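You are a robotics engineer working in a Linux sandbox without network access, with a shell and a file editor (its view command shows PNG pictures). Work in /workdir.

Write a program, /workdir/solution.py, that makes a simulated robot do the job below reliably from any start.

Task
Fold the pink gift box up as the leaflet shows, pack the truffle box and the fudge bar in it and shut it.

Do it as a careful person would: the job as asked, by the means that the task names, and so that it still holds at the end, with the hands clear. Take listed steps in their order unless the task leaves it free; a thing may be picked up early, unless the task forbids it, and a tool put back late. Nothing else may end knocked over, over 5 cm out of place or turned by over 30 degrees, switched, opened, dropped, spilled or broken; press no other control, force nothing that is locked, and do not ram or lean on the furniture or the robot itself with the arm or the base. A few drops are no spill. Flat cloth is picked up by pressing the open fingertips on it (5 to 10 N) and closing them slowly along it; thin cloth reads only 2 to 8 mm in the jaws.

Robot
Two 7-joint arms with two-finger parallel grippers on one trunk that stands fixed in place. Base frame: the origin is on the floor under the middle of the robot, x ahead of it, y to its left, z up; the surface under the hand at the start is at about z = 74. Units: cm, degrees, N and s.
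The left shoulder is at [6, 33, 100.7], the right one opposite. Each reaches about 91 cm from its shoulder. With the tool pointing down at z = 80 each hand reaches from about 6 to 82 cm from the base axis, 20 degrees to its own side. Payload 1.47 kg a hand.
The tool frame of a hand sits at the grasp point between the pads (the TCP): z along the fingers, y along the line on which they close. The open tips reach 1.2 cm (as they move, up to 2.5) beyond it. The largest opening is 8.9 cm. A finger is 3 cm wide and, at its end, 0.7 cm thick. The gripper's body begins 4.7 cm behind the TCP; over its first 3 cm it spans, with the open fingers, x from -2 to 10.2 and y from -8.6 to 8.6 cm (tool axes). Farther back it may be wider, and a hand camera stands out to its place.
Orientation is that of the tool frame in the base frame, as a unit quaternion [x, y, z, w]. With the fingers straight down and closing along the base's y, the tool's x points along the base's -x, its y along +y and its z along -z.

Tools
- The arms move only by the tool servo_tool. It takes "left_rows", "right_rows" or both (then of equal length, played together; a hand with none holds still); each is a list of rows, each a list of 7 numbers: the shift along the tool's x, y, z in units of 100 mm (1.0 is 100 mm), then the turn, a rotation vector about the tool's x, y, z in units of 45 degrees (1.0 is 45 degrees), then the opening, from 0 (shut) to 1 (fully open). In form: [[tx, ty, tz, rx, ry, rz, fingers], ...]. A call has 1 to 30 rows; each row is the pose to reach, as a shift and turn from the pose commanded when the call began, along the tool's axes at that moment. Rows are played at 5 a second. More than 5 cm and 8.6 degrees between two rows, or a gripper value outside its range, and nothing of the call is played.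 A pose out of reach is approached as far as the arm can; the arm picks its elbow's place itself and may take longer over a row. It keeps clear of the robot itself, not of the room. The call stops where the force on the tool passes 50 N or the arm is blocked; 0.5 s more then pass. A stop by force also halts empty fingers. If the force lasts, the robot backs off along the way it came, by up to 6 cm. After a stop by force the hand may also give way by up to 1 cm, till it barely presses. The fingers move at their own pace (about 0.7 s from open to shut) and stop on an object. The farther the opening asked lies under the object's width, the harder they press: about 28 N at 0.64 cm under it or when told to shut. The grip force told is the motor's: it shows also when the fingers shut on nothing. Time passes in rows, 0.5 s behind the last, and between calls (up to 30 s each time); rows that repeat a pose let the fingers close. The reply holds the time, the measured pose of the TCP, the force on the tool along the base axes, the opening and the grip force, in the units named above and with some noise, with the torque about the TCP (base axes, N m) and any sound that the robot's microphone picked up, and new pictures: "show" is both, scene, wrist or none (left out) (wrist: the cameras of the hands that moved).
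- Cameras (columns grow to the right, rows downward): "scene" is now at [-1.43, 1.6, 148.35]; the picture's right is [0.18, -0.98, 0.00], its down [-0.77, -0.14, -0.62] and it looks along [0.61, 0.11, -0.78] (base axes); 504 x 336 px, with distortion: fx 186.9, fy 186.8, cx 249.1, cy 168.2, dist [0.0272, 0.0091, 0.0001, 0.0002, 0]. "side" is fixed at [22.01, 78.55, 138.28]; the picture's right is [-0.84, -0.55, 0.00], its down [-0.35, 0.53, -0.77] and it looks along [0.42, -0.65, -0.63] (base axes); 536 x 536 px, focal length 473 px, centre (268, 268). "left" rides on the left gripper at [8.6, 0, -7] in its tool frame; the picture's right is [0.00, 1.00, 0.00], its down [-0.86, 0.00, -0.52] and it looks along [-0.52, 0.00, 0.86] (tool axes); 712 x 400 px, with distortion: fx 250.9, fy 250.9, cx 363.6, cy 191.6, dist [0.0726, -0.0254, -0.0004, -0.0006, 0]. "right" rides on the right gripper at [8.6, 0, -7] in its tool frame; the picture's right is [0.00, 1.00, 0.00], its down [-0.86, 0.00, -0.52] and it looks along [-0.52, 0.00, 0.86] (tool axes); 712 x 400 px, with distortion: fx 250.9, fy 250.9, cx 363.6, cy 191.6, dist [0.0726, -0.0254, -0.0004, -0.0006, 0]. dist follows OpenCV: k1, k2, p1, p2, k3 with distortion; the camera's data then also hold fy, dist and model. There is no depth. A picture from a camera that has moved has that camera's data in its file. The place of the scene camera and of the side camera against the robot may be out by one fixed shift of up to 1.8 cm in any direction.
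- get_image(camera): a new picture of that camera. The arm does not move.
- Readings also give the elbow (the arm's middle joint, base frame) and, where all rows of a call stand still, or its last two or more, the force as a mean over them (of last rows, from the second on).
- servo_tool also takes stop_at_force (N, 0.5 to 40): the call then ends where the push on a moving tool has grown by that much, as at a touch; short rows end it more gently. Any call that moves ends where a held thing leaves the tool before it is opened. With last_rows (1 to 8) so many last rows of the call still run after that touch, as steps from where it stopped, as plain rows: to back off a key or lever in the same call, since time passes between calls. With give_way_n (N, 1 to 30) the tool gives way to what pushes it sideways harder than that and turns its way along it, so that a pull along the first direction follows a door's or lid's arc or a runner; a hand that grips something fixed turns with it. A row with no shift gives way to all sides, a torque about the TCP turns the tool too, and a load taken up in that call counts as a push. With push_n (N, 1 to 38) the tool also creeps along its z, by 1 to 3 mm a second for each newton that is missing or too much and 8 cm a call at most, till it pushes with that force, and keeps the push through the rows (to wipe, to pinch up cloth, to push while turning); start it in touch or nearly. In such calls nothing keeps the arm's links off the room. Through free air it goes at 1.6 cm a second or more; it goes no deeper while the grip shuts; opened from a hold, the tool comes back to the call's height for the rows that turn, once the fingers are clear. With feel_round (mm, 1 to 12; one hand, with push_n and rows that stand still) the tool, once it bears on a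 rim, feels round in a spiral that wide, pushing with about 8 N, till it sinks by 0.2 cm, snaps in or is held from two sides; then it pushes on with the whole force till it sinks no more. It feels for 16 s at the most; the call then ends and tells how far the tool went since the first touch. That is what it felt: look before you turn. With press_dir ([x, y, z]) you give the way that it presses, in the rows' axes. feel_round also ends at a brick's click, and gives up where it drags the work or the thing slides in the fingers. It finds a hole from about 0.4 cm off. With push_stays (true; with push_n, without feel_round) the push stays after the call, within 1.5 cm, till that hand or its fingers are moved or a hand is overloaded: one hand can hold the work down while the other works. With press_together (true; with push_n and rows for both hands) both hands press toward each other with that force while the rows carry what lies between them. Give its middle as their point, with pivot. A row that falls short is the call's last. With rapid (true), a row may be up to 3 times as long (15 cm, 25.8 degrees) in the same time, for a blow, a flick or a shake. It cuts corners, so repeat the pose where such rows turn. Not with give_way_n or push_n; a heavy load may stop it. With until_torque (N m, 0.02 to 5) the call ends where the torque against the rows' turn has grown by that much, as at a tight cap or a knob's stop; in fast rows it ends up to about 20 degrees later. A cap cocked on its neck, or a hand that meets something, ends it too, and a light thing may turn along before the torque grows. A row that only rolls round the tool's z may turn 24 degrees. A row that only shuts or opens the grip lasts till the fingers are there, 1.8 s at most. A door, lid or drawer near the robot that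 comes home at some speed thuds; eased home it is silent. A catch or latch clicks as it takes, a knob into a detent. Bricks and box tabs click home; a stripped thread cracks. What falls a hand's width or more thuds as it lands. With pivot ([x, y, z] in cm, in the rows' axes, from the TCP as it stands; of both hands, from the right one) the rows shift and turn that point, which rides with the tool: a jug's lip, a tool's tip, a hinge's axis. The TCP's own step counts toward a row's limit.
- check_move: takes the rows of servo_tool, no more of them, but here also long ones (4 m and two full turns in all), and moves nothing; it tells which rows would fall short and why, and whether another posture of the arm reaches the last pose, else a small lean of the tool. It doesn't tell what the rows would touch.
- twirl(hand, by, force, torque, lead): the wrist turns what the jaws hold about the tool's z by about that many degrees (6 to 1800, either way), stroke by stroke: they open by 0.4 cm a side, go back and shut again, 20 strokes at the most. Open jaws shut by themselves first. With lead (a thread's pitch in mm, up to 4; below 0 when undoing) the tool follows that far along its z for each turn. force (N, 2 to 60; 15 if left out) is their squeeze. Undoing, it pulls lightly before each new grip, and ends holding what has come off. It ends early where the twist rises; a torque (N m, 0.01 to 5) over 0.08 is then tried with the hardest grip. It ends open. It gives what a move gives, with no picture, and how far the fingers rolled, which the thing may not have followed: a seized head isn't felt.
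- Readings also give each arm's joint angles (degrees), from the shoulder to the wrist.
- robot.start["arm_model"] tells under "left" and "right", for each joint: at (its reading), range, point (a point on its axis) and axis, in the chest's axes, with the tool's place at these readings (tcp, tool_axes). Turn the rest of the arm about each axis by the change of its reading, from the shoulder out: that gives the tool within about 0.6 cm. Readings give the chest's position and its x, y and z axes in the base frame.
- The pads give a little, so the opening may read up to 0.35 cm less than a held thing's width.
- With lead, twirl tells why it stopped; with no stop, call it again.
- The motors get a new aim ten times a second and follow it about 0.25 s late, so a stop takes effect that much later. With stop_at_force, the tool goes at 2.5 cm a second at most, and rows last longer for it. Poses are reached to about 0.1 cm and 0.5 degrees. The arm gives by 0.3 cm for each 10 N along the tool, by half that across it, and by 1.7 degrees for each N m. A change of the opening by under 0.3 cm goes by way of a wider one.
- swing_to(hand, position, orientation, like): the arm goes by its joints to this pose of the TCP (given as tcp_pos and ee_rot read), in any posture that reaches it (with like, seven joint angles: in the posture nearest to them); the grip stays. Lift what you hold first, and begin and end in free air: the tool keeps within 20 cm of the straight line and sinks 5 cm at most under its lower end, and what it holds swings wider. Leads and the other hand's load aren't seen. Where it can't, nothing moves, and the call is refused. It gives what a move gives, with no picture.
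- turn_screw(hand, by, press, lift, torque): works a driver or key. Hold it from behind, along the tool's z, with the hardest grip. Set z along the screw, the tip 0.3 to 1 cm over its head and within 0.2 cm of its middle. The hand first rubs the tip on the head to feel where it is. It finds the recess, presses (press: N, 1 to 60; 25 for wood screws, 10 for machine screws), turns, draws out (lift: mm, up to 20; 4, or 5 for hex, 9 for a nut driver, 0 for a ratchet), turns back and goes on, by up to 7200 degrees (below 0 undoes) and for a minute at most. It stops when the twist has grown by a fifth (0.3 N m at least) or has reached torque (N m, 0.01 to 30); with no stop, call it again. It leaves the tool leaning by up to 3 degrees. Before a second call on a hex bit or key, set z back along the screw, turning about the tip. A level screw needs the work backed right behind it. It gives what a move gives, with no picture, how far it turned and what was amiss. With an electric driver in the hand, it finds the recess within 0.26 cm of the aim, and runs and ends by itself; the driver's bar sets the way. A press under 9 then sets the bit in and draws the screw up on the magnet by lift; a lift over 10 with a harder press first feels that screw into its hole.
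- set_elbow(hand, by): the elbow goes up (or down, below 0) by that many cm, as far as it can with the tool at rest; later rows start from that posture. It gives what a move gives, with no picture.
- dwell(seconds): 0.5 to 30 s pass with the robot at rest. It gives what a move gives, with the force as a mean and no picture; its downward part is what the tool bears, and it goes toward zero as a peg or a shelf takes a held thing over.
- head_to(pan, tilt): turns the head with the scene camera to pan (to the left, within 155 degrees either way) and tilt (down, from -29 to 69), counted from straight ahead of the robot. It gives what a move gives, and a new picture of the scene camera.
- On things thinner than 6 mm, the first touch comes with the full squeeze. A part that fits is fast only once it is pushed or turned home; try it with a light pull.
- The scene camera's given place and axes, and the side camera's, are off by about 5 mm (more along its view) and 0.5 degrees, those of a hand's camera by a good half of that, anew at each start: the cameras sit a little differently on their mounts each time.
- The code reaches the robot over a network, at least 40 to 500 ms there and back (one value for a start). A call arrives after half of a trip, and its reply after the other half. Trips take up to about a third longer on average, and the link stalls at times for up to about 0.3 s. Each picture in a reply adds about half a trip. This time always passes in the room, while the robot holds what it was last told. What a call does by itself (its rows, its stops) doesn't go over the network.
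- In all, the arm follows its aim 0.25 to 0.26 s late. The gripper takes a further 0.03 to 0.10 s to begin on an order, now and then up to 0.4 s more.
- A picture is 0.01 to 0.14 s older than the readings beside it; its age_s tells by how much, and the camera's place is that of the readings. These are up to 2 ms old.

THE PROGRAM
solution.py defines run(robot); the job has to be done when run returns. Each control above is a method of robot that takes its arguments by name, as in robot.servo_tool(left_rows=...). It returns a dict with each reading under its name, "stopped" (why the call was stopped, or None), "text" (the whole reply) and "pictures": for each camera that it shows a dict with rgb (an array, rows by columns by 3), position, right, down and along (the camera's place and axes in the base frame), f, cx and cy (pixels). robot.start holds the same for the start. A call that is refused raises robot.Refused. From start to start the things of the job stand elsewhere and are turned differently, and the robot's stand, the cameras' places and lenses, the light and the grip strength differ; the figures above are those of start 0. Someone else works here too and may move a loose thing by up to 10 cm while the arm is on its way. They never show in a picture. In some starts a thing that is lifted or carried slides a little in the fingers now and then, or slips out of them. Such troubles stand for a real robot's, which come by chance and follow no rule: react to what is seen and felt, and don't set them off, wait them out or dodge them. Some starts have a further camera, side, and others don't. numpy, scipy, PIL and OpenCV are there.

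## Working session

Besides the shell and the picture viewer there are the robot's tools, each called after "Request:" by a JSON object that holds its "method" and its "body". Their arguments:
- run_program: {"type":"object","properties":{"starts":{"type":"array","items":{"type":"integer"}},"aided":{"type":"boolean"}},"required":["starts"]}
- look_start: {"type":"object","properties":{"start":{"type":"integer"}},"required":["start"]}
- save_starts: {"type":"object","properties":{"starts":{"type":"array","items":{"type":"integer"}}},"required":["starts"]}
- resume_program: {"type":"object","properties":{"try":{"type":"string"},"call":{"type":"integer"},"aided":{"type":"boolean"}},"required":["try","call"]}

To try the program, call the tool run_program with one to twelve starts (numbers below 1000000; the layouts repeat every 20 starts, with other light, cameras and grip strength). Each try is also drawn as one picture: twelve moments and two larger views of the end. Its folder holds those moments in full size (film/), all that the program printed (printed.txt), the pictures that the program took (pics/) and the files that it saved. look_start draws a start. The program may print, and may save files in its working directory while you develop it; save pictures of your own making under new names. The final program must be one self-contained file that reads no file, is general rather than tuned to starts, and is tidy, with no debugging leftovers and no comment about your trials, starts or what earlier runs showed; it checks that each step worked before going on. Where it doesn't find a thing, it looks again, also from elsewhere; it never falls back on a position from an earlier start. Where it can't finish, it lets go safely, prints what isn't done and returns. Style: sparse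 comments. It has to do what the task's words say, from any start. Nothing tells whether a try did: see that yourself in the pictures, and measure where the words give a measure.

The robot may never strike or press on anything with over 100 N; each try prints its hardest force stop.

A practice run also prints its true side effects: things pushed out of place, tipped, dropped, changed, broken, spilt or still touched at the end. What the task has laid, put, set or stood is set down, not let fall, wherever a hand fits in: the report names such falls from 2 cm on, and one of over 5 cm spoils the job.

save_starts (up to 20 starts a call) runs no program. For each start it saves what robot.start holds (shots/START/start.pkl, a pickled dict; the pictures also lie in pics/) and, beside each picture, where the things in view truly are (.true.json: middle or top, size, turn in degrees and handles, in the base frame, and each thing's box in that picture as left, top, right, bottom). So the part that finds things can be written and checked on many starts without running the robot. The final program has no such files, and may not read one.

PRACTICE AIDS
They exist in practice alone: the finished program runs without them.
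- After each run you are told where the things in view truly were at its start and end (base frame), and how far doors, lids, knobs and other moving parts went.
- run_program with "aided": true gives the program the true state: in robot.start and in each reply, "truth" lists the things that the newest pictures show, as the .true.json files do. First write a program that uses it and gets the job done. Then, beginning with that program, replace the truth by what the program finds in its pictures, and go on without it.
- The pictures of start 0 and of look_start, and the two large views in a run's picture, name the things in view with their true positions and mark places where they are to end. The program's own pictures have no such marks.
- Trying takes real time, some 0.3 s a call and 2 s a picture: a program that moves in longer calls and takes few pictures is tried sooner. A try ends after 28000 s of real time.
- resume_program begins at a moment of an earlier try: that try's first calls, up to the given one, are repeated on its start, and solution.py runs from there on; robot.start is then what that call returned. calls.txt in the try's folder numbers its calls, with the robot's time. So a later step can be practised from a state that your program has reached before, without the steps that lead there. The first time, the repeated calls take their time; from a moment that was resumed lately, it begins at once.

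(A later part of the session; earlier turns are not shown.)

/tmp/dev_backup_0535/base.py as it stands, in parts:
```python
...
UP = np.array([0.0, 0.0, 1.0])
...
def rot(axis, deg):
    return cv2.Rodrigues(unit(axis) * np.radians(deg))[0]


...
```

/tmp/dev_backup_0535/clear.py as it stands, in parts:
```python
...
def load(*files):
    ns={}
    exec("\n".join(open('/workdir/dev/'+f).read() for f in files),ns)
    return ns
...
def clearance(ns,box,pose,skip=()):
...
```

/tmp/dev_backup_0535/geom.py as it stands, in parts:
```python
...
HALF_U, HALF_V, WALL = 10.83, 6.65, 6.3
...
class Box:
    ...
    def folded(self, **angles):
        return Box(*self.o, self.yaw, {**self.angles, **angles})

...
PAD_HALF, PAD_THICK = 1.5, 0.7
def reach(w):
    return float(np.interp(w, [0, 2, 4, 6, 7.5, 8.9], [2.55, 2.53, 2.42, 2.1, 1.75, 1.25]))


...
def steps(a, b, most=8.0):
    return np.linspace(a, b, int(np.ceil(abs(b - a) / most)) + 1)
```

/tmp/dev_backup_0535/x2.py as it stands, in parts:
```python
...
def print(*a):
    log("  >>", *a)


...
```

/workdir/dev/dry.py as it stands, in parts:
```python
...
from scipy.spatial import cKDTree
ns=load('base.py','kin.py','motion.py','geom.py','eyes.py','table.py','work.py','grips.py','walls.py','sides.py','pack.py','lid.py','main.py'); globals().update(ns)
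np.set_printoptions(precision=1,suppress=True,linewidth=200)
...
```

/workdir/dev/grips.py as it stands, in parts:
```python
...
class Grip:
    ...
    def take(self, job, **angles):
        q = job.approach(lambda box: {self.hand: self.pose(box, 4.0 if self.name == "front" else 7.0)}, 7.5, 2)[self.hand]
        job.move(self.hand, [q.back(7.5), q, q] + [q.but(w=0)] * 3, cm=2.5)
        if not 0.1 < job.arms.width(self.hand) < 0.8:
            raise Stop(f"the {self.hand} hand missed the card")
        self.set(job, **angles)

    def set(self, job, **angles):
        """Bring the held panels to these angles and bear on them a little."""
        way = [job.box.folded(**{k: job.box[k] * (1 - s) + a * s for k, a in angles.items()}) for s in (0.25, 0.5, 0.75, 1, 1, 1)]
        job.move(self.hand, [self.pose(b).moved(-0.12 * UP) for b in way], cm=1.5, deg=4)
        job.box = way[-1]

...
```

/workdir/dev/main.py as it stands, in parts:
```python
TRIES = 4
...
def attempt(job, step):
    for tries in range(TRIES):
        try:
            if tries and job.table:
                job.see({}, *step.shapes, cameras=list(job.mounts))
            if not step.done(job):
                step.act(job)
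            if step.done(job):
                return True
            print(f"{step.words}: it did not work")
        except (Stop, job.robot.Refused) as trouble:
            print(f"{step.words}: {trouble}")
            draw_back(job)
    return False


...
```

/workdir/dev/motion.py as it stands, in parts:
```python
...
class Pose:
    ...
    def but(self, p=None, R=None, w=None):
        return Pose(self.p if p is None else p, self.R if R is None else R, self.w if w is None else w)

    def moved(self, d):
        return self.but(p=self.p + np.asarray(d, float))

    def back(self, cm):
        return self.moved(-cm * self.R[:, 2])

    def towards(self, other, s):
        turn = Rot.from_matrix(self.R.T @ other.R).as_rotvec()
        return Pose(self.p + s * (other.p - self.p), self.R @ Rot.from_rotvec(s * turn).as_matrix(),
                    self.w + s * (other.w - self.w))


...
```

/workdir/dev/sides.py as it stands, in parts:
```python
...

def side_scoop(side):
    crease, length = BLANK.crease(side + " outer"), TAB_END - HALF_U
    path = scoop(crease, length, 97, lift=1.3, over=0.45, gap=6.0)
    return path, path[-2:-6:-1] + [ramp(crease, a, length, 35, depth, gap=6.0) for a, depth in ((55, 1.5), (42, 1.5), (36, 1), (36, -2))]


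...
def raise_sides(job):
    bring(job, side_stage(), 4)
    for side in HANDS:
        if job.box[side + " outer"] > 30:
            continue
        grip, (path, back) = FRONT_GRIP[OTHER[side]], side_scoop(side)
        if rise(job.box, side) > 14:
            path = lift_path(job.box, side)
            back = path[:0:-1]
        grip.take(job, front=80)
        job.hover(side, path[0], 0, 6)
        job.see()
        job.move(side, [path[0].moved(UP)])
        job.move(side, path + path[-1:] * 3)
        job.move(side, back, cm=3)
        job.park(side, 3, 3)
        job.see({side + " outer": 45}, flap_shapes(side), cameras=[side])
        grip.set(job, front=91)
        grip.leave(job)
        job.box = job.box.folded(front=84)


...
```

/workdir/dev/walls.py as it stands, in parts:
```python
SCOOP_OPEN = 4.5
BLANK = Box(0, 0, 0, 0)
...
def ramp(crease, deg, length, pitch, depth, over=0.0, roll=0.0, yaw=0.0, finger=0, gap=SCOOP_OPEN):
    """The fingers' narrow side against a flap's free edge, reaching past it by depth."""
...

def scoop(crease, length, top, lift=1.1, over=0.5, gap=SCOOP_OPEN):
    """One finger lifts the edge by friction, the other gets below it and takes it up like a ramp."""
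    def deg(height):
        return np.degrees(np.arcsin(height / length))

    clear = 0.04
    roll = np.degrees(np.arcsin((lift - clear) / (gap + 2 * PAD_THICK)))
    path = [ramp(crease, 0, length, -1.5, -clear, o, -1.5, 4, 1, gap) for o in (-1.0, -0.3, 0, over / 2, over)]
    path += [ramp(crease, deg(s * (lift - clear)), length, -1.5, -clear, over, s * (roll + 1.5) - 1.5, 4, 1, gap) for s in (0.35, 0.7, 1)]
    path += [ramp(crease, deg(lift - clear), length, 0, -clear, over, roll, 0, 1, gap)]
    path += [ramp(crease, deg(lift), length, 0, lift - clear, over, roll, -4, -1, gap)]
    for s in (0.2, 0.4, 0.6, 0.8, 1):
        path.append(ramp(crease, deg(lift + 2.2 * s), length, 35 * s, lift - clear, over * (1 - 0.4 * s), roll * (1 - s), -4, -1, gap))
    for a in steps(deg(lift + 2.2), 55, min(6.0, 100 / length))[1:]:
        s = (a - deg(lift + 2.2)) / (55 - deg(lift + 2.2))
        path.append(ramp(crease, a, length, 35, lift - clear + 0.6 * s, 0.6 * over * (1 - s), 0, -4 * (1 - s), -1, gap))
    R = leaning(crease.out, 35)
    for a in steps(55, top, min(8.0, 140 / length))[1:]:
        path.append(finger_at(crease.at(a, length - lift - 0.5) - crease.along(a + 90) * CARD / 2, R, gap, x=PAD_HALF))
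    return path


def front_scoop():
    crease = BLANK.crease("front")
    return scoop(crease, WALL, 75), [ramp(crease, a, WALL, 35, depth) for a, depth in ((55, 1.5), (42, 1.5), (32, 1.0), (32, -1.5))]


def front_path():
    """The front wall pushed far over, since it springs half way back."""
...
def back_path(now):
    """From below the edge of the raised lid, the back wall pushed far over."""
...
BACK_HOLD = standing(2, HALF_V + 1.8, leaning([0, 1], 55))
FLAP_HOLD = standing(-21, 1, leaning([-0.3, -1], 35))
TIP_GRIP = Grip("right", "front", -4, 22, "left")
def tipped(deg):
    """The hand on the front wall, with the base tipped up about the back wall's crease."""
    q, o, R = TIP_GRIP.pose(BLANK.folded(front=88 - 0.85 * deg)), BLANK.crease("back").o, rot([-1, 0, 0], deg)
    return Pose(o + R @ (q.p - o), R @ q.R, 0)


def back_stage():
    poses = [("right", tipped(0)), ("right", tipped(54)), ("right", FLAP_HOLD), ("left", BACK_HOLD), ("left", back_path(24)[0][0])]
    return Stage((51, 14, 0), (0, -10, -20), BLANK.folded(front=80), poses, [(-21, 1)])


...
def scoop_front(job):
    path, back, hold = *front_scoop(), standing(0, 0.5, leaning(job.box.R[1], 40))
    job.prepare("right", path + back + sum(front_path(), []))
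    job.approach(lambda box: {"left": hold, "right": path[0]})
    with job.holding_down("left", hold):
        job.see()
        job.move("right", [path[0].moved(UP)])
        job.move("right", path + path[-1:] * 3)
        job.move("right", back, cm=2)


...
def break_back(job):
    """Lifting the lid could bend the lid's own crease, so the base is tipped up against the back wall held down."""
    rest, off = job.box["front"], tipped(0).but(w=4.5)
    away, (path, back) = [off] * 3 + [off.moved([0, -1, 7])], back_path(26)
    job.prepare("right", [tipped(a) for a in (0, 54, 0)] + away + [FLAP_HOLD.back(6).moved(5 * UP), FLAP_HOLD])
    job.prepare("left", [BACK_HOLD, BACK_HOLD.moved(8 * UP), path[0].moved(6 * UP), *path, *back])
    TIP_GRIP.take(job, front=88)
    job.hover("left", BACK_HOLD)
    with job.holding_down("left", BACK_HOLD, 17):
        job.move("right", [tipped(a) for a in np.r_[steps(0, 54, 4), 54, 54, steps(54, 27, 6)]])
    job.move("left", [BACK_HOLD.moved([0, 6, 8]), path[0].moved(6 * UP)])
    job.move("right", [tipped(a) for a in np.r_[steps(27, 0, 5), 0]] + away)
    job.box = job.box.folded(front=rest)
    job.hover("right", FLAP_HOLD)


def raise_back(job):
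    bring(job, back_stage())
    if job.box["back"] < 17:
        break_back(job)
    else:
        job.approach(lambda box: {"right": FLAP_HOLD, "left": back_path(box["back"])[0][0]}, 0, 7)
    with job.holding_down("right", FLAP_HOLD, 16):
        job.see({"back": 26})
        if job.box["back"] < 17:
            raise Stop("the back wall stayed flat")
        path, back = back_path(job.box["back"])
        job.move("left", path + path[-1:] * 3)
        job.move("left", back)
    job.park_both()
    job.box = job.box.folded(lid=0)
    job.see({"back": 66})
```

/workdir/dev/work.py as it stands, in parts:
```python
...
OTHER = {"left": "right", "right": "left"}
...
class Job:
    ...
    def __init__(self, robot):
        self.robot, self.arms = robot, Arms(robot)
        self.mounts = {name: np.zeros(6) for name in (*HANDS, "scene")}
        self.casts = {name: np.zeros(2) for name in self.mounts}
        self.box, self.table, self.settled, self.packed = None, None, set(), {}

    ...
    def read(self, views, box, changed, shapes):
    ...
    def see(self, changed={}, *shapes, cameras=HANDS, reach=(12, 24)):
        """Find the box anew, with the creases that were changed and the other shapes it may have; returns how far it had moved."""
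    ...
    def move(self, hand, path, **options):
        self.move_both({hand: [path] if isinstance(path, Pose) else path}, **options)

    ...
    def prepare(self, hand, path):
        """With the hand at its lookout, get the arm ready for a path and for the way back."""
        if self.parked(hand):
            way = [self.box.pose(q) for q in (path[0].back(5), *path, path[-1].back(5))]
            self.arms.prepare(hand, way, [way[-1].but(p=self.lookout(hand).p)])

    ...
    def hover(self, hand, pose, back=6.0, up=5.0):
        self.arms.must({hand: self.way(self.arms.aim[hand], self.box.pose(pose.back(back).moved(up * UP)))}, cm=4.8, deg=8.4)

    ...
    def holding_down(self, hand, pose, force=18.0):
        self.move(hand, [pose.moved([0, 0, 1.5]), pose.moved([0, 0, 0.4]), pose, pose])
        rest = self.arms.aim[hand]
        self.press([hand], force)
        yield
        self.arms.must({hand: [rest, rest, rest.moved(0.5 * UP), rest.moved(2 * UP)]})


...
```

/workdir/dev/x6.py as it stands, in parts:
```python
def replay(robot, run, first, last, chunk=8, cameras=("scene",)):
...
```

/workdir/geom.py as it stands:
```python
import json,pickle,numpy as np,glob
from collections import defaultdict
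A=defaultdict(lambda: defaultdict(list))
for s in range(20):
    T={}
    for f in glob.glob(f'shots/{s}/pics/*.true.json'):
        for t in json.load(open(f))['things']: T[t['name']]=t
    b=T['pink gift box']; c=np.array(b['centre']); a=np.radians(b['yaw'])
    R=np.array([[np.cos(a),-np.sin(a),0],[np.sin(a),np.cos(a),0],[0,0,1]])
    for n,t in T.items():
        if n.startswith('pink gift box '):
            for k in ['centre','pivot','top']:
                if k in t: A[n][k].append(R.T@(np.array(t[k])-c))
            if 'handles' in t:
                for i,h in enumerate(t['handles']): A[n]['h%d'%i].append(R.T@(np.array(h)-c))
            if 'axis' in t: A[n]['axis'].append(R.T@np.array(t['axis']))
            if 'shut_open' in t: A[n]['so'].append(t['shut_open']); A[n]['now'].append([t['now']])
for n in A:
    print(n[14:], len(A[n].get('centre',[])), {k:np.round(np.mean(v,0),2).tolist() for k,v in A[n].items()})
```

```bash
cd /workdir/dev; python3 - <<'E'
s=open('walls.py').read()
old=s[s.index('def scoop(crease'):s.index('    for a in steps(deg(lift + 2.2), 55')]
new='''def scoop(crease, length, top, lift, over, more, gap):
    """One finger lifts the edge by friction, the other gets below it and takes it up like a ramp."""
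    def deg(height):
        return np.degrees(np.arcsin(height / length))

    roll = np.degrees(np.arcsin(lift / (gap + 2 * PAD_THICK)))
    path = [ramp(crease, 0, length, -1.5, 0, o, -1.5, 4, 1, gap) for o in (-1.0, -0.3, 0, over / 2, over)]
    path += [ramp(crease, deg(s * lift), length, -1.5, 0, over + 0.6 * s * more, s * (roll + 1.5) - 1.5, 4, 1, gap) for s in (0.35, 0.7, 1)]
    path += [ramp(crease, deg(lift), length, 0, 0, over + 0.8 * more, roll, 0, 1, gap)]
    for s in (0, 0.2, 0.4, 0.6, 0.8, 1):
        path.append(ramp(crease, deg(lift + 2.2 * s), length, 35 * s, lift, over * (1 - 0.4 * s) + more * (1 - s), roll * (1 - s), -4, -1, gap))
'''
s=s.replace(old,new).replace("lift - clear + 0.6 * s","lift + 0.6 * s")
s=s.replace('''def front_scoop():
    crease = BLANK.crease("front")
    return scoop(crease, WALL, 75), [''','''def front_scoop(tries=0):
    crease = BLANK.crease("front")
    path = scoop(crease, WALL, 75, 1.1, 0.55 + 0.15 * tries, 0.4, SCOOP_OPEN)
    return path, [''')
s=s.replace("*front_scoop(), standing","*front_scoop(job.tries), standing")
old=s[s.index('    rest, off = job.box["front"], tipped(0)'):s.index('def raise_back')]
new='''    rest, off = job.box["front"], tipped(25).but(w=4.5)
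    away, (path, back) = [off] * 3 + [off.moved([0, -1, 7])], back_path(21)
    job.prepare("right", [tipped(a) for a in (0, 56, 25)] + away + [FLAP_HOLD.back(6).moved(11 * UP), FLAP_HOLD])
    job.prepare("left", [BACK_HOLD, BACK_HOLD.moved(8 * UP), path[0].moved(7 * UP), *path, *back])
    TIP_GRIP.take(job, front=88)
    job.hover("left", BACK_HOLD)
    with job.holding_down("left", BACK_HOLD, 17):
        job.move("right", [tipped(a) for a in np.r_[steps(0, 56, 4), 56, 56, steps(56, 25, 6)]] + away)
    job.move("left", [BACK_HOLD.moved([0, 6, 8]), path[0].moved(7 * UP)])
    job.box = job.box.folded(front=rest - 4)
    # The lid's weight keeps the base tipped up until the hand comes down on it.
    job.hover("right", FLAP_HOLD, 6, 11)


'''
s=s.replace(old,new)
s=s.replace('''    if job.box["back"] < 17:
        break_back''','''    if job.box["back"] < 13:
        break_back''').replace('''        job.see({"back": 26})
        if job.box["back"] < 17:''','''        job.see({"back": 21})
        if job.box["back"] < 13:''').replace('("right", tipped(54))','("right", tipped(56))').replace("back_path(24)","back_path(21)")
open('walls.py','w').write(s)
s=open('sides.py').read()
s=s.replace('''def side_scoop(side):''','''def side_scoop(side, tries=0):''').replace("scoop(crease, length, 97, lift=1.3, over=0.45, gap=6.0)","scoop(crease, length, 97, 1.3, 0.45 + 0.1 * tries, 0.2, 6.0)")
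s=s.replace("FRONT_GRIP[OTHER[side]], side_scoop(side)","FRONT_GRIP[OTHER[side]], side_scoop(side, job.tries)")
open('sides.py','w').write(s)
s=open('main.py').read()
s=s.replace("for tries in range(TRIES):","for job.tries in range(TRIES):").replace("if tries and job.table","if job.tries and job.table")
open('main.py','w').write(s)
s=open('work.py').read()
s=s.replace("self.box, self.table, self.settled, self.packed = None, None, set(), {}","self.box, self.table, self.settled, self.packed, self.tries = None, None, set(), {}, 0")
open('work.py','w').write(s)
E
cat > t25.py <<'E'
from tools import *
from clear import load, clearance
ns=load('base.py','kin.py','motion.py','geom.py','eyes.py','table.py','work.py','grips.py','walls.py'); globals().update(ns)
np.set_printoptions(precision=1,suppress=True,linewidth=200)
a=tipped(25).but(w=4.5).moved([0,-1,7]); b=FLAP_HOLD.back(6).moved(11*UP); c=FLAP_HOLD.moved(1.5*UP)
for q in [a.towards(b,s) for s in np.linspace(0,1,6)]+[b.towards(c,s) for s in np.linspace(0,1,9)]:
    tip=q.p+2.55*q.R[:,2]; t=min(27,np.degrees(np.arctan2(tip[2]-1.2,5.65)))
    o,R=BLANK.crease('back').o,rot([-1,0,0],t)
    cl=clearance(ns,BLANK.folded(front=77,back=t,**{'left front ear':-30,'right front ear':-30}),Pose(o+R.T@(q.p-o),R.T@q.R,q.w))
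    cl={k:v for k,v in cl.items() if k[1]!='table'}; m=min(cl,key=cl.get) if cl else None
    print(tip,'%.0f'%t,m,m and '%.1f'%cl[m])
E
python3 t25.py
```

```text
[-4.  -6.3 16.2] 27 ('pad-', 'front') 3.4
[-7.4 -5.2 16.3] 27 ('pad-', 'front') 3.4
[-10.8  -4.1  16.5] 27 ('pad-', 'left front ear') 3.9
[-14.3  -3.1  16.7] 27 ('pad+', 'left front ear') 3.7
[-18.   -2.1  16.9] 27 ('pad+', 'left front ear') 6.0
[-21.6  -1.1  17.1] 27 ('link+', 'left front ear') 10.2
[-21.6  -1.1  17.1] 27 ('link+', 'left front ear') 10.2
[-21.5  -0.7  15.3] 27 ('link+', 'left front ear') 8.5
[-21.4  -0.3  13.5] 27 ('link+', 'left front ear') 6.8
[-21.3   0.1  11.7] 27 ('link+', 'left front ear') 5.1
[-21.1   0.5   9.9] 27 ('link+', 'left front ear') 3.6
[-21.    0.9   8.1] 27 ('body', 'left front ear') 2.3
[-20.9   1.4   6.3] 27 ('pad+', 'left inner') 1.5
[-20.8   1.8   4.5] 27 ('pad+', 'left inner') 0.0
[-20.6   2.2   2.7] 14 ('pad+', 'left inner') 0.0
```

```bash
cd /workdir/dev; python3 - <<'E'
s=open('main.py').read()
s=s.replace("    for job.tries in range(TRIES):\n        try:\n            if job.tries and job.table","    for tries in range(TRIES):\n        job.tries = tries\n        try:\n            if tries and job.table")
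open('main.py','w').write(s)
E
./mk; OMP_NUM_THREADS=1 N=5 python3 dry.py 6 | cut -c1-150
```

```text
== 6 edge 38 wall 85 t=385 calls 131 0(63,29,25) 1(55,17,6) 2(56,17,0) 3(50,14,-90)
   65 raise_back: r sig 1.4 [26, 41, 45, 118, 72, -18, -95]
   69 raise_back: r sig 0.9 [38, 32, 31, 119, 79, -9, -95]
```

Request:
{"method": "run_program", "body": {"starts": [9,6], "aided": true}}

```text
start 9: the program ran to its end; ended at 236 s after 117 calls; force stops 1, the hardest at 50 N; side effects: none; picture: runs/055_start9/film.png
truly, at the start (base frame, cm): pink gift box middle [56.9, 33.1, 74.1], turned -53.0 degrees; truffle box middle [55.3, -14.2, 76.1], turned 3.0 degrees; pink gift box inside top [57.3, 33.3, 74.3], turned -53.0 degrees; fudge bar middle [54.1, -3.3, 76.1], turned 10.0 degrees; marble slab middle [54.7, -8.8, 74.6], turned 6.0 degrees; pink gift box front wall middle [49.2, 27.2, 74.1], turned to 0.0 degrees (shut 90.0, open 0.0); pink gift box left front ear middle [41.1, 38.0, 74.1], turned to -0.0 degrees (shut 90.0, open 0.0); pink gift box left outer wall middle [48.5, 44.2, 74.1], turned to 0.0 degrees (shut 90.0, open 0.0); pink gift box right front ear middle [57.4, 16.5, 74.1], turned to -0.0 degrees (shut 90.0, open 0.0); pink gift box left wall top middle [46.4, 47.0, 74.1], turned to 0.0 degrees (shut 90.0, open 0.0); pink gift box left inner wall middle [44.3, 49.7, 74.1], turned to 0.0 degrees (shut 90.0, open 0.0); pink gift box right outer wall middle [65.4, 21.9, 74.1], turned to 0.0 degrees (shut 90.0, open 0.0)
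truly, at the end (base frame, cm): pink gift box middle [56.3, 15.0, 74.1], turned 0.0 degrees; truffle box middle [55.3, -14.2, 76.1], turned 3.0 degrees; pink gift box inside top [56.3, 15.4, 74.3], turned 0.0 degrees; fudge bar middle [54.1, -3.3, 76.1], turned 10.0 degrees; pink gift box tuck flap middle [56.3, 25.9, 92.7], turned to 1.1 degrees (shut 90.0, open 0.0); pink gift box lid middle [56.3, 26.8, 83.4], turned to 68.6 degrees (shut 90.0, open 0.0); pink gift box left lid wing middle [44.2, 26.7, 83.6], turned to 0.1 degrees (shut 90.0, open 0.0); marble slab middle [54.7, -8.8, 74.6], turned 6.0 degrees; pink gift box right lid wing middle [68.3, 26.8, 83.6], turned to 0.3 degrees (shut 90.0, open 0.0); pink gift box front wall middle [56.3, 6.9, 76.9], turned to 62.3 degrees (shut 90.0, open 0.0); pink gift box back wall middle [56.3, 24.5, 75.6], turned to 26.3 degrees (shut 90.0, open 0.0); pink gift box left front ear middle [42.9, 6.9, 76.8], turned to -1.1 degrees (shut 90.0, open 0.0); pink gift box left back ear middle [42.8, 24.3, 75.5], turned to 0.6 degrees (shut 90.0, open 0.0); pink gift box right front ear middle [69.8, 7.0, 76.8], turned to -1.1 degrees (shut 90.0, open 0.0); pink gift box right back ear middle [69.8, 24.4, 75.5], turned to 0.3 degrees (shut 90.0, open 0.0); pink gift box left outer wall middle [42.3, 15.0, 74.2], turned to 0.0 degrees (shut 90.0, open 0.0)
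truly, parts that move: pink gift box front wall turns from 90 (shut) to 0 (open) degrees: 0 at the start, 0 to 135.4 on the way, 62.3 at the end; pink gift box left front ear turns from 90 (shut) to 0 (open) degrees: -0 at the start, -2 to 0.2 on the way, -1.1 at the end; pink gift box left outer wall turns from 90 (shut) to 0 (open) degrees: 0 at the start, -0.1 to 1.8 on the way, 0 at the end; pink gift box right front ear turns from 90 (shut) to 0 (open) degrees: -0 at the start, -2 to 0.2 on the way, -1.1 at the end; pink gift box left wall top turns from 90 (shut) to 0 (open) degrees: 0 at the start, -0.4 to 0.5 on the way, -0.2 at the end; pink gift box left inner wall turns from 90 (shut) to 0 (open) degrees: 0 at the start, -0.5 to 0.2 on the way, 0.2 at the end; pink gift box right outer wall turns from 90 (shut) to 0 (open) degrees: 0 at the start, 0 to 1.8 on the way, 0.3 at the end; pink gift box left back ear turns from 90 (shut) to 0 (open) degrees: 0 at the start, 0 to 0.7 on the way, 0.6 at the end

start 6: the program ran to its end; ended at 264 s after 136 calls; force stops 0; side effects: none; picture: runs/055_start6/film.png
truly, at the start (base frame, cm): pink gift box middle [63.5, 28.6, 74.1], turned 25.0 degrees; truffle box middle [78.1, -1.0, 76.1], turned 127.0 degrees; pink gift box inside top [63.3, 29.0, 74.3], turned 25.0 degrees; fudge bar middle [69.8, -8.1, 76.1], turned 134.0 degrees; pink gift box left inner wall middle [44.5, 19.8, 74.1], turned to 0.0 degrees (shut 90.0, open 0.0); pink gift box left wall top middle [47.6, 21.2, 74.1], turned to 0.0 degrees (shut 90.0, open 0.0); pink gift box left back ear middle [47.2, 31.7, 74.1], turned to 0.0 degrees (shut 90.0, open 0.0); pink gift box left outer wall middle [50.8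, 22.7, 74.1], turned to 0.0 degrees (shut 90.0, open 0.0); pink gift box left lid wing middle [44.3, 41.3, 74.1], turned to 0.0 degrees (shut 90.0, open 0.0); pink gift box left front ear middle [55.3, 14.1, 74.1], turned to -0.0 degrees (shut 90.0, open 0.0); pink gift box back wall middle [59.4, 37.5, 74.1], turned to -0.0 degrees (shut 90.0, open 0.0); green napkin middle [78.7, -83.5, 76.1], its own corners [[84.0, -84.2, 74.1], [80.8, -93.6, 75.1], [73.7, -88.6, 74.9], [77.6, -71.3, 74.0]], 21% lying open; pink gift box lid middle [55.3, 46.2, 74.1], turned to 0.0 degrees (shut 90.0, open 0.0); pink gift box front wall middle [67.6, 19.7, 74.1], turned to 0.0 degrees (shut 90.0, open 0.0)
truly, at the end (base frame, cm): pink gift box middle [39.1, -5.1, 74.9], turned -63.0 degrees; truffle box middle [78.1, -1.0, 76.1], turned 127.0 degrees; pink gift box inside top [39.5, -4.9, 75.0], turned -63.0 degrees; fudge bar middle [69.8, -8.1, 76.1], turned 134.0 degrees; pink gift box right back ear middle [53.8, -12.7, 74.7], turned to 0.1 degrees (shut 90.0, open 0.0); pink gift box right lid wing middle [61.8, -7.0, 76.6], turned to 1.3 degrees (shut 90.0, open 0.0); pink gift box back wall middle [47.8, -0.6, 74.8], turned to 17.3 degrees (shut 90.0, open 0.0); pink gift box lid middle [56.2, 3.7, 76.5], turned to -0.6 degrees (shut 90.0, open 0.0); pink gift box right outer wall middle [45.5, -17.5, 74.9], turned to 0.0 degrees (shut 90.0, open 0.0); pink gift box right wall top middle [47.1, -20.6, 74.9], turned to -0.2 degrees (shut 90.0, open 0.0); pink gift box front wall middle [32.6, -8.4, 78.7], turned to 69.9 degrees (shut 90.0, open 0.0); pink gift box right front ear middle [37.6, -20.7, 78.3], turned to -23.6 degrees (shut 90.0, open 0.0); pink gift box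 right inner wall middle [48.6, -23.7, 74.9], turned to -0.1 degrees (shut 90.0, open 0.0); pink gift box tuck flap middle [64.3, 7.8, 78.2], turned to -0.2 degrees (shut 90.0, open 0.0); pink gift box left lid wing middle [50.9, 14.5, 76.6], turned to 0.4 degrees (shut 90.0, open 0.0); pink gift box left back ear middle [41.5, 11.3, 74.7], turned to 0.1 degrees (shut 90.0, open 0.0)
truly, parts that move: pink gift box left inner wall turns from 90 (shut) to 0 (open) degrees: 0 at the start, -19.4 to 0 on the way, -8.2 at the end; pink gift box left wall top turns from 90 (shut) to 0 (open) degrees: 0 at the start, -20.8 to 0 on the way, -9.2 at the end; pink gift box left back ear turns from 90 (shut) to 0 (open) degrees: 0 at the start, 0 to 0.1 on the way, 0.1 at the end; pink gift box left outer wall turns from 90 (shut) to 0 (open) degrees: 0 at the start, -9.3 to 2 on the way, 0.5 at the end; pink gift box left lid wing turns from 90 (shut) to 0 (open) degrees: 0 at the start, 0 to 0.4 on the way, 0.4 at the end; pink gift box left front ear turns from 90 (shut) to 0 (open) degrees: -0 at the start, -55.9 to -0 on the way, -24 at the end; pink gift box back wall turns from 90 (shut) to 0 (open) degrees: -0 at the start, -0 to 19.7 on the way, 17.3 at the end; pink gift box lid turns from 90 (shut) to 0 (open) degrees: 0 at the start, -0.6 to 0.4 on the way, -0.6 at the end
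```

```bash
cd /workdir/dev; ./lg 2 170 | grep -v "^   swing"
```

```text
== 055_start6/
#1 folding the front wall up @13 t=20 real=35 {'swi': 10, 'ser': 9, 'get': 11} (64,29,25)
  drag 525/660 w4 [24 t=42]  moved [-0.1, -1.1] -1.8 | err 0.03 -0.00 0.1 
  drag 481/545 w5 [35 t=61]  moved [0.8, 0.0] 1.8 | err 0.06 0.16 0.3 
  approach 218/339 w10 [41 t=71]  | err -0.12 0.01 0.3 
  scoop_front 123/218 w11 [47 t=79]  | err 0.02 0.03 0.2 
  raise_front 93/119 w5 [58 t=99] front=33 moved [0.0, 0.3] 0.1 | err 0.05 0.05 0.3 
  raise_front 518/636 w1 [65 t=116] front=81 Lfe=-31 Rfe=-31 | err 0.00 0.08 0.3 
#2 folding the back wall up @65 t=116 real=256 {'swi': 10, 'ser': 199, 'get': 33} (56,18,7)
  approach 413/505 w5 [68 t=124]  | err -0.07 0.08 0.2 
  bring 506/628 w2 [77 t=141]  | err -0.05 0.05 0.3 
  approach 419/506 w8 [80 t=145]  | err -0.09 0.04 0.3 
  bring 502/625 w1 [89 t=162]  | err -0.04 0.05 0.3 
  approach 429/517 w8 [92 t=166]  | err -0.09 0.04 0.3 
  bring 504/622 w2 [101 t=183]  | err -0.08 0.06 0.3 
  approach 408/491 w8 [104 t=187]  | err -0.05 0.05 0.5 
  raise_back 31/122 w14? 323/530 w12 [123 t=223] front=69 back=18 moved [-0.7, 0.7] 1.9 | err 0.26 0.28 0.0 Lo+9 Lt+21 Li+19 TILT 3
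  raise_back 7/324 w4479? 58/552 w491? 95/671 w80? [131 t=244]  | err -12.85 24.93 65.5 Rfe-8 TILT 6
  >> folding the back wall up: the box is not to be seen as it should be
  attempt 17/677 w3902? 67/560 w406? 86/652 w82? [135 t=254]  | err -12.85 24.93 65.5 Rfe-8 TILT 6
  >> folding the back wall up: the box is not to be seen as it should be
FAILED folding the back wall up 136
== 055_start9/
#1 folding the front wall up @13 t=16 real=32 {'swi': 4, 'ser': 10, 'get': 13} (57,33,-53)
  drag 471/634 w1 [23 t=41]  moved [-1.4, -0.0] 2.0 | err -0.17 -0.11 -0.2 
  drag 463/540 w1 [32 t=59]  moved [-0.1, 0.3] -1.0 | err -0.18 0.07 -0.2 
  approach 206/342 w4 [38 t=69]  | err -0.09 -0.07 -0.2 
  scoop_front 121/213 w7 [45 t=79]  | err 0.06 -0.06 -0.3 
  raise_front 90/117 w4 [56 t=99] front=31 moved [-0.1, 0.4] -0.1 | err 0.07 -0.11 -0.2 
   ! [57] stopped in row 19 (left hand): the force on the tool passed its limit at 50 N (the readings are from after the stop)
  >> folding the front wall up: the right hand was held up
  attempt 777/919 w1 [63 t=114] front=72 moved [-0.5, 4.3] 0.1 | err -0.09 -0.04 -0.1 
#2 folding the back wall up @63 t=114 real=250 {'swi': 4, 'ser': 194, 'get': 40} (51,28,-0)
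  approach 351/435 w2 [66 t=120]  | err -0.18 0.04 -0.1 
  bring 531/642 w1 [76 t=140]  | err -0.14 -0.04 -0.2 
  approach 399/478 w4 [79 t=145]  | err -0.21 0.01 0.1 
  raise_back 71/112 w10 [94 t=177] back=19 | err 0.05 0.19 0.6 front+6
  raise_back 156/331 w106? 330/610 w57? 328/620 w114? [104 t=198] front=62 back=73 lid=-14 | err -0.10 -0.01 0.1 back+47 lid-83
#3 folding the ears in @104 t=198 real=421 {'swi': 8, 'ser': 337, 'get': 53} (56,15,0)
   ! [105] left hand out of reach, : row 16 (row 16: the arm is stretched; short by 2.0 cm and 5.0 degrees)
  >> folding the ears in: the left hand was held up
  attempt 384/885 w29 [112 t=220] back=77 lid=-18 | err -0.08 0.05 0.1 back+50 lid-87
   ! [113] left hand out of reach, : row 16 (row 16: the arm is stretched; short by 1.9 cm and 5.0 degrees)
  >> folding the ears in: the left hand was held up
FAILED folding the ears in 117
```

```bash
cd /workdir/dev; sed -n 1,94p geom.py; cat > x7.py <<'E'


def run(robot):
    replay(robot, "055_start9", 56, 57, 3, ("scene", "left"))
E
./mk 99 "x6.py x7.py"
```

```text
# The blank in its own frame: u along the box, v toward the lid, z up from the table.
CARD = 0.3
HALF_U, HALF_V, WALL = 10.83, 6.65, 6.3
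EAR_U, ROLL_U, SIDE_END, TAB_END = 10.49, 17.13, 23.9, 24.1
LID_V, LID_U, TUCK_V, TUCK_END = 12.96, 9.68, 25.88, 31.5
SIGN = {"left": -1, "right": 1}
SWEET = np.array([10.5, 4.4, 1.8])


def make_panels():
    """name: (parent, a point on its crease, the way it points when flat, outline)"""
    def rect(u0, u1, v0, v1):
        return [(u0, v0), (u1, v0), (u1, v1), (u0, v1)]

    def both(half):
        return half + [(-u, v) for u, v in half[::-1]]

    panels = {
        "base": (None, None, None, rect(-HALF_U, HALF_U, -HALF_V, HALF_V)),
        "front": ("base", (0, -HALF_V), (0, -1), both([(EAR_U, -HALF_V), (EAR_U, -LID_V), (1, -LID_V), (0.7, -12.25), (0.05, -11.96)])),
        "back": ("base", (0, HALF_V), (0, 1), rect(-EAR_U, EAR_U, HALF_V, LID_V)),
        "lid": ("back", (0, LID_V), (0, 1), rect(-LID_U, LID_U, LID_V, TUCK_V)),
        "tuck": ("lid", (0, TUCK_V), (0, 1), both([(9.2, TUCK_V), (9.2, 29.3), (8.9, 30.4), (8.1, 31.2), (7, TUCK_END)])),
    }
    ear = [(EAR_U, 6.85), (16.8, 6.85), (16.8, 11.1), (14.2, 12.5), (EAR_U, 12.7)]
    wing = [(LID_U, 13.05), (11, 13.4), (12.5, 14.8), (14, 17), (15, 18.7), (15, 23.2), (LID_U, 25.1)]
    for side, s in SIGN.items():
        parts = {"outer": ("base", HALF_U, 0, rect(HALF_U, ROLL_U, -6.75, 6.75)),
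                 "top": (side + " outer", ROLL_U, 0, rect(ROLL_U, 17.8, -6.35, 6.35)),
                 "inner": (side + " top", 17.8, 0, [(17.8, -6.35), (SIDE_END, -6.1), (SIDE_END, 6.1), (17.8, 6.35)]),
                 "front ear": ("front", EAR_U, -HALF_V, [(u, -v) for u, v in ear]),
                 "back ear": ("back", EAR_U, HALF_V, ear),
                 "wing": ("lid", LID_U, LID_V, wing)}
        for name, (parent, u0, v0, outline) in parts.items():
            panels[side + " " + name] = (parent, (s * u0, v0), (s, 0), [(s * u, v) for u, v in outline])
    return panels


PANELS = make_panels()


def flat(uv, z=CARD / 2):
    uv = np.asarray(uv, float)
    return np.concatenate([uv, np.full(uv.shape[:-1] + (1,), z)], -1)


class Crease:
    def __init__(self, o, out, inward):
        self.o, self.out, self.inward = o, out, inward
        self.axis = np.cross(out, inward)

    def along(self, deg):
        return self.out * np.cos(np.radians(deg)) + self.inward * np.sin(np.radians(deg))

    def at(self, deg, r):
        return self.o + r * self.along(deg)


class Box:
    def __init__(self, x, y, z, yaw, angles=None):
        self.o, self.yaw, self.R = np.array([x, y, z], float), float(yaw), rot(UP, yaw)
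        self.angles = dict(angles or {})

    def __getitem__(self, name):
        return self.angles.get(name, 0.0)

    def at(self, p):
        return self.o + np.asarray(p, float) @ self.R.T

    def local(self, p):
        return (np.asarray(p, float) - self.o) @ self.R

    def folded(self, **angles):
        return Box(*self.o, self.yaw, {**self.angles, **angles})

    def placing(self, name):
        """Rotation and shift that take the flat panel to where it is, in the box's frame."""
        parent, point, out, _ = PANELS[name]
        if parent is None:
            return np.eye(3), np.zeros(3)
        R, t = self.placing(parent)
        turn = rot(np.cross(flat(out, 0), UP), self[name])
        return R @ turn, t + R @ (flat(point) - turn @ flat(point))

    def crease(self, name, through=None):
        parent, point, out, _ = PANELS[name]
        R, t = self.placing(parent)
        return Crease(R @ flat(point if through is None else through) + t, R @ flat(out, 0), R @ UP)

    def pose(self, local):
        return Pose(self.at(local.p), self.R @ local.R, local.w)
```

Request:
{"method": "resume_program", "body": {"try": "055_start9", "call": 56, "aided": true}}

```text
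start 9: the program ran to its end; ended at 115 s after 24 calls; force stops 0; side effects: gift is still touched; gift front is still touched; picture: runs/056_start9/film.png
truly, at the start (base frame, cm): pink gift box middle [56.9, 33.1, 74.1], turned -53.0 degrees; truffle box middle [55.3, -14.2, 76.1], turned 3.0 degrees; pink gift box inside top [57.3, 33.3, 74.3], turned -53.0 degrees; fudge bar middle [54.1, -3.3, 76.1], turned 10.0 degrees; marble slab middle [54.7, -8.8, 74.6], turned 6.0 degrees; pink gift box front wall middle [49.2, 27.2, 74.1], turned to 0.0 degrees (shut 90.0, open 0.0); pink gift box left front ear middle [41.1, 38.0, 74.1], turned to -0.0 degrees (shut 90.0, open 0.0); pink gift box left outer wall middle [48.5, 44.2, 74.1], turned to 0.0 degrees (shut 90.0, open 0.0); pink gift box right front ear middle [57.4, 16.5, 74.1], turned to -0.0 degrees (shut 90.0, open 0.0); pink gift box left wall top middle [46.4, 47.0, 74.1], turned to 0.0 degrees (shut 90.0, open 0.0); pink gift box left inner wall middle [44.3, 49.7, 74.1], turned to 0.0 degrees (shut 90.0, open 0.0); pink gift box right outer wall middle [65.4, 21.9, 74.1], turned to 0.0 degrees (shut 90.0, open 0.0)
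truly, at the end (base frame, cm): pink gift box middle [51.0, 23.9, 74.1], turned 0.0 degrees; truffle box middle [55.3, -14.2, 76.1], turned 3.0 degrees; pink gift box inside top [51.0, 24.3, 74.3], turned 0.0 degrees; fudge bar middle [54.1, -3.3, 76.1], turned 10.0 degrees; pink gift box front wall middle [51.1, 20.2, 75.3], turned to 158.5 degrees (shut 90.0, open 0.0); pink gift box back wall middle [51.0, 33.8, 74.1], turned to 0.0 degrees (shut 90.0, open 0.0); pink gift box left outer wall middle [37.0, 23.8, 74.1], turned to 0.0 degrees (shut 90.0, open 0.0); pink gift box left back ear middle [37.5, 33.5, 74.2], turned to 0.2 degrees (shut 90.0, open 0.0); pink gift box left front ear middle [39.5, 19.0, 77.9], turned to -69.4 degrees (shut 90.0, open 0.0); pink gift box right front ear middle [62.6, 19.2, 77.9], turned to -69.4 degrees (shut 90.0, open 0.0); pink gift box left wall top middle [33.6, 23.8, 74.2], turned to 0.3 degrees (shut 90.0, open 0.0); pink gift box right outer wall middle [65.0, 24.0, 74.1], turned to 0.0 degrees (shut 90.0, open 0.0); pink gift box lid middle [50.9, 43.4, 74.2], turned to -0.0 degrees (shut 90.0, open 0.0); pink gift box left inner wall middle [30.1, 23.8, 74.2], turned to -0.0 degrees (shut 90.0, open 0.0); pink gift box left lid wing middle [38.8, 43.4, 74.2], turned to 0.1 degrees (shut 90.0, open 0.0); pink gift box right wall top middle [68.5, 24.1, 74.2], turned to 0.0 degrees (shut 90.0, open 0.0)
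truly, parts that move: pink gift box front wall turns from 90 (shut) to 0 (open) degrees: 0 at the start, 0 to 158.5 on the way, 158.5 at the end; pink gift box left front ear turns from 90 (shut) to 0 (open) degrees: -0 at the start, -69.4 to 0.2 on the way, -69.4 at the end; pink gift box left outer wall turns from 90 (shut) to 0 (open) degrees: 0 at the start, 0 to 0 on the way, 0 at the end; pink gift box right front ear turns from 90 (shut) to 0 (open) degrees: -0 at the start, -69.4 to 0.2 on the way, -69.4 at the end; pink gift box left wall top turns from 90 (shut) to 0 (open) degrees: 0 at the start, 0 to 0.5 on the way, 0.3 at the end; pink gift box left inner wall turns from 90 (shut) to 0 (open) degrees: 0 at the start, 0 to 0 on the way, -0 at the end; pink gift box right outer wall turns from 90 (shut) to 0 (open) degrees: 0 at the start, 0 to 0.1 on the way, 0 at the end; pink gift box left back ear turns from 90 (shut) to 0 (open) degrees: 0 at the start, 0 to 0.2 on the way, 0.2 at the end
```

```bash
cd /workdir/dev; ./lg 1 190; sed -n '50,58p' ../runs/055_start9/trace.txt | cut -c1-210 | sed -E "s/servo play<//"
```

```text
== 056_start9/
57 0 59 [51.  23.8] 0.0 tilt 0 {'front': 39} L [ 1. -1. 18.] R [ 0. -3.  1.] 4.49
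57 3 62 [51.  23.8] 0.1 tilt 0 {'front': 64} L [-0. -1. 18.] R [ 0. -3. -4.] 4.49
57 6 65 [51.  23.9] 0.2 tilt 0 {'front': 87} L [-0. -1. 17.] R [ 0. -4. -2.] 4.49
57 9 68 [51.  23.9] 0.5 tilt 0 {'front': 112} L [ 2. -0. 17.] R [-1. -4.  1.] 4.52
57 12 71 [51.  23.9] 0.5 tilt 0 {'front': 135} L [ 1. -0. 18.] R [-2. -2.  4.] 4.52
57 15 74 [51.  23.9] 0.5 tilt 0 {'front': 150, 'Lfe': -39, 'Rfe': -39} L [ 1.  0. 16.] R [-5. -5. 14.] 4.62
57 18 77 [51.  23.9] 0.5 tilt 0 {'front': 158, 'Lfe': -69, 'Rfe': -69} L [ 1.  1. 16.] R [-2.  2. 11.] 4.53
57 21 80 [51.  23.9] 0.5 tilt 0 {'front': 158, 'Lfe': -69, 'Rfe': -69} L [ 0. -0. 16.] R [-2.  1. 11.] 4.53
50 91.8 holding_down<__enter__<raise_front [('l', 5, 0.0, [-0.6, -0.2, 0.5], '-32 21 20 134 50 50 -144'), ('r', 0, 4.48, [0.1, -0.4, 0.2])]
51 93.5 press<holding_down<__enter__<raise_front [('l', 5, 0.0, [1.38, 0.41, 6.63], '-32 22 20 134 51 50 -145'), ('r', 0, 4.48, [0.36, 0.13, 0.04])]
52 95.3 press<holding_down<__enter__<raise_front [('l', 5, 0.0, [3.36, -1.0, 12.92], '-32 22 20 134 51 50 -145'), ('r', 0, 4.48, [0.02, 0.14, 0.05])]
53 97.0 press<holding_down<__enter__<raise_front [('l', 5, 0.0, [2.9, -0.75, 12.8], '-32 22 20 134 51 50 -145'), ('r', 0, 4.48, [0.05, -0.12, 0.15])]
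54 98.7 press<holding_down<__enter__<raise_front [('l', 5, 0.0, [0.4, -1.18, 16.93], '-32 22 20 134 51 50 -145'), ('r', 0, 4.48, [0.12, -0.09, 0.06])]
55 98.7 get_i view<see<see<raise_front [('l', 0, 0, None), ('r', 0, 0, None)]
56 98.7 get_i view<see<see<raise_front [('l', 0, 0, None), ('r', 0, 0, None)]
57 105.5 raise_front [('l', 0, 0.0, [-0.1, -0.1, 3.4]), ('r', 22, 4.52, [0.4, -2.5, 4.0], '44 55 8 63 -4 60 -40')]
58 108.1 draw_back [('l', 3, 1.94, [0.51, 0.4, 3.69], '-32 22 20 134 51 50 -145'), ('r', 3, 6.47, [0.53, -1.5, 1.69], '44 55 8 63 -4 60 -40')]
```

```bash
cd /workdir/dev; cat > x7.py <<'E'


def run(robot):
    replay(robot, "055_start9", 56, 57, 15, ("scene", "left"))
E
./mk 99 "x6.py x7.py"; python3 - <<'E'
import sys; sys.path.insert(0,'/workdir/dev')
from clear import load
ns=load('base.py','kin.py','motion.py','geom.py','eyes.py','table.py','work.py','grips.py','walls.py'); globals().update(ns)
np.set_printoptions(precision=2,suppress=True)
for i,q in enumerate(front_path()[0]): print(i,(q.p+q.R@[1.5,0,reach(4.5)])[1:],end='; ')
E
```

```text
0 [-12.75   3.99]; 1 [-11.61   2.35]; 2 [-10.83   3.02]; 3 [-10.07   3.81]; 4 [-9.28  4.41]; 5 [-8.71  4.84]; 6 [-8.08  5.19]; 7 [-7.38  5.46]; 8 [-6.64  5.63]; 9 [-5.86  5.69]; 10 [-5.14  5.43]; 11 [-4.47  5.06]; 12 [-3.88  4.61]; 13 [-3.37  4.1 ]; 14 [-2.95  3.53]; 15 [-2.62  2.93]; 16 [-2.38  2.29]; 17 [-2.24  1.65]; 18 [-2.19  1.01]; 
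```

Request:
{"method": "resume_program", "body": {"try": "055_start9", "call": 56, "aided": true}}

```text
start 9: the program ran to its end; ended at 107 s after 6 calls; force stops 0; side effects: gift is still touched; gift front is still touched; picture: runs/057_start9/film.png
truly, at the start (base frame, cm): pink gift box middle [56.9, 33.1, 74.1], turned -53.0 degrees; truffle box middle [55.3, -14.2, 76.1], turned 3.0 degrees; pink gift box inside top [57.3, 33.3, 74.3], turned -53.0 degrees; fudge bar middle [54.1, -3.3, 76.1], turned 10.0 degrees; marble slab middle [54.7, -8.8, 74.6], turned 6.0 degrees; pink gift box front wall middle [49.2, 27.2, 74.1], turned to 0.0 degrees (shut 90.0, open 0.0); pink gift box left front ear middle [41.1, 38.0, 74.1], turned to -0.0 degrees (shut 90.0, open 0.0); pink gift box left outer wall middle [48.5, 44.2, 74.1], turned to 0.0 degrees (shut 90.0, open 0.0); pink gift box right front ear middle [57.4, 16.5, 74.1], turned to -0.0 degrees (shut 90.0, open 0.0); pink gift box left wall top middle [46.4, 47.0, 74.1], turned to 0.0 degrees (shut 90.0, open 0.0); pink gift box left inner wall middle [44.3, 49.7, 74.1], turned to 0.0 degrees (shut 90.0, open 0.0); pink gift box right outer wall middle [65.4, 21.9, 74.1], turned to 0.0 degrees (shut 90.0, open 0.0)
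truly, at the end (base frame, cm): pink gift box middle [51.1, 24.0, 74.1], turned 1.0 degrees; truffle box middle [55.3, -14.2, 76.1], turned 3.0 degrees; pink gift box inside top [51.1, 24.4, 74.3], turned 1.0 degrees; fudge bar middle [54.1, -3.3, 76.1], turned 10.0 degrees; pink gift box front wall middle [51.1, 20.2, 75.3], turned to 158.4 degrees (shut 90.0, open 0.0); pink gift box back wall middle [51.0, 33.8, 74.2], turned to 0.0 degrees (shut 90.0, open 0.0); pink gift box left outer wall middle [37.1, 23.8, 74.1], turned to 0.0 degrees (shut 90.0, open 0.0); pink gift box left back ear middle [37.5, 33.5, 74.2], turned to 0.2 degrees (shut 90.0, open 0.0); pink gift box right front ear middle [62.6, 19.2, 77.9], turned to -70.1 degrees (shut 90.0, open 0.0); pink gift box left front ear middle [39.6, 19.0, 77.9], turned to -70.1 degrees (shut 90.0, open 0.0); pink gift box left wall top middle [33.6, 23.8, 74.2], turned to 0.4 degrees (shut 90.0, open 0.0); pink gift box right outer wall middle [65.1, 24.1, 74.1], turned to 0.0 degrees (shut 90.0, open 0.0); pink gift box lid middle [50.9, 43.4, 74.2], turned to -0.0 degrees (shut 90.0, open 0.0); pink gift box left inner wall middle [30.1, 23.8, 74.2], turned to -0.0 degrees (shut 90.0, open 0.0); pink gift box left lid wing middle [38.8, 43.5, 74.2], turned to 0.1 degrees (shut 90.0, open 0.0); pink gift box right wall top middle [68.5, 24.1, 74.2], turned to 0.0 degrees (shut 90.0, open 0.0)
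truly, parts that move: pink gift box front wall turns from 90 (shut) to 0 (open) degrees: 0 at the start, 0 to 159 on the way, 158.4 at the end; pink gift box left front ear turns from 90 (shut) to 0 (open) degrees: -0 at the start, -70.3 to 0.2 on the way, -70.1 at the end; pink gift box left outer wall turns from 90 (shut) to 0 (open) degrees: 0 at the start, 0 to 0 on the way, 0 at the end; pink gift box right front ear turns from 90 (shut) to 0 (open) degrees: -0 at the start, -70.3 to 0.2 on the way, -70.1 at the end; pink gift box left wall top turns from 90 (shut) to 0 (open) degrees: 0 at the start, 0 to 0.4 on the way, 0.4 at the end; pink gift box left inner wall turns from 90 (shut) to 0 (open) degrees: 0 at the start, 0 to 0 on the way, -0 at the end; pink gift box right outer wall turns from 90 (shut) to 0 (open) degrees: 0 at the start, 0 to 0 on the way, 0 at the end; pink gift box back wall turns from 90 (shut) to 0 (open) degrees: 0 at the start, 0 to 0 on the way, 0 at the end
```

```bash
cd /workdir/dev; ./lg 1 190
```

```text
== 057_start9/
57 0 59 [51.  23.9] 0.4 tilt 0 {'front': 135} L [ 1. -1. 16.] R [-2. -3.  3.] 4.49
57 15 62 [51. 24.] 0.5 tilt 0 {'front': 158, 'Lfe': -70, 'Rfe': -70} L [ 0.  1. 16.] R [-0.  0. 10.] 4.54
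```

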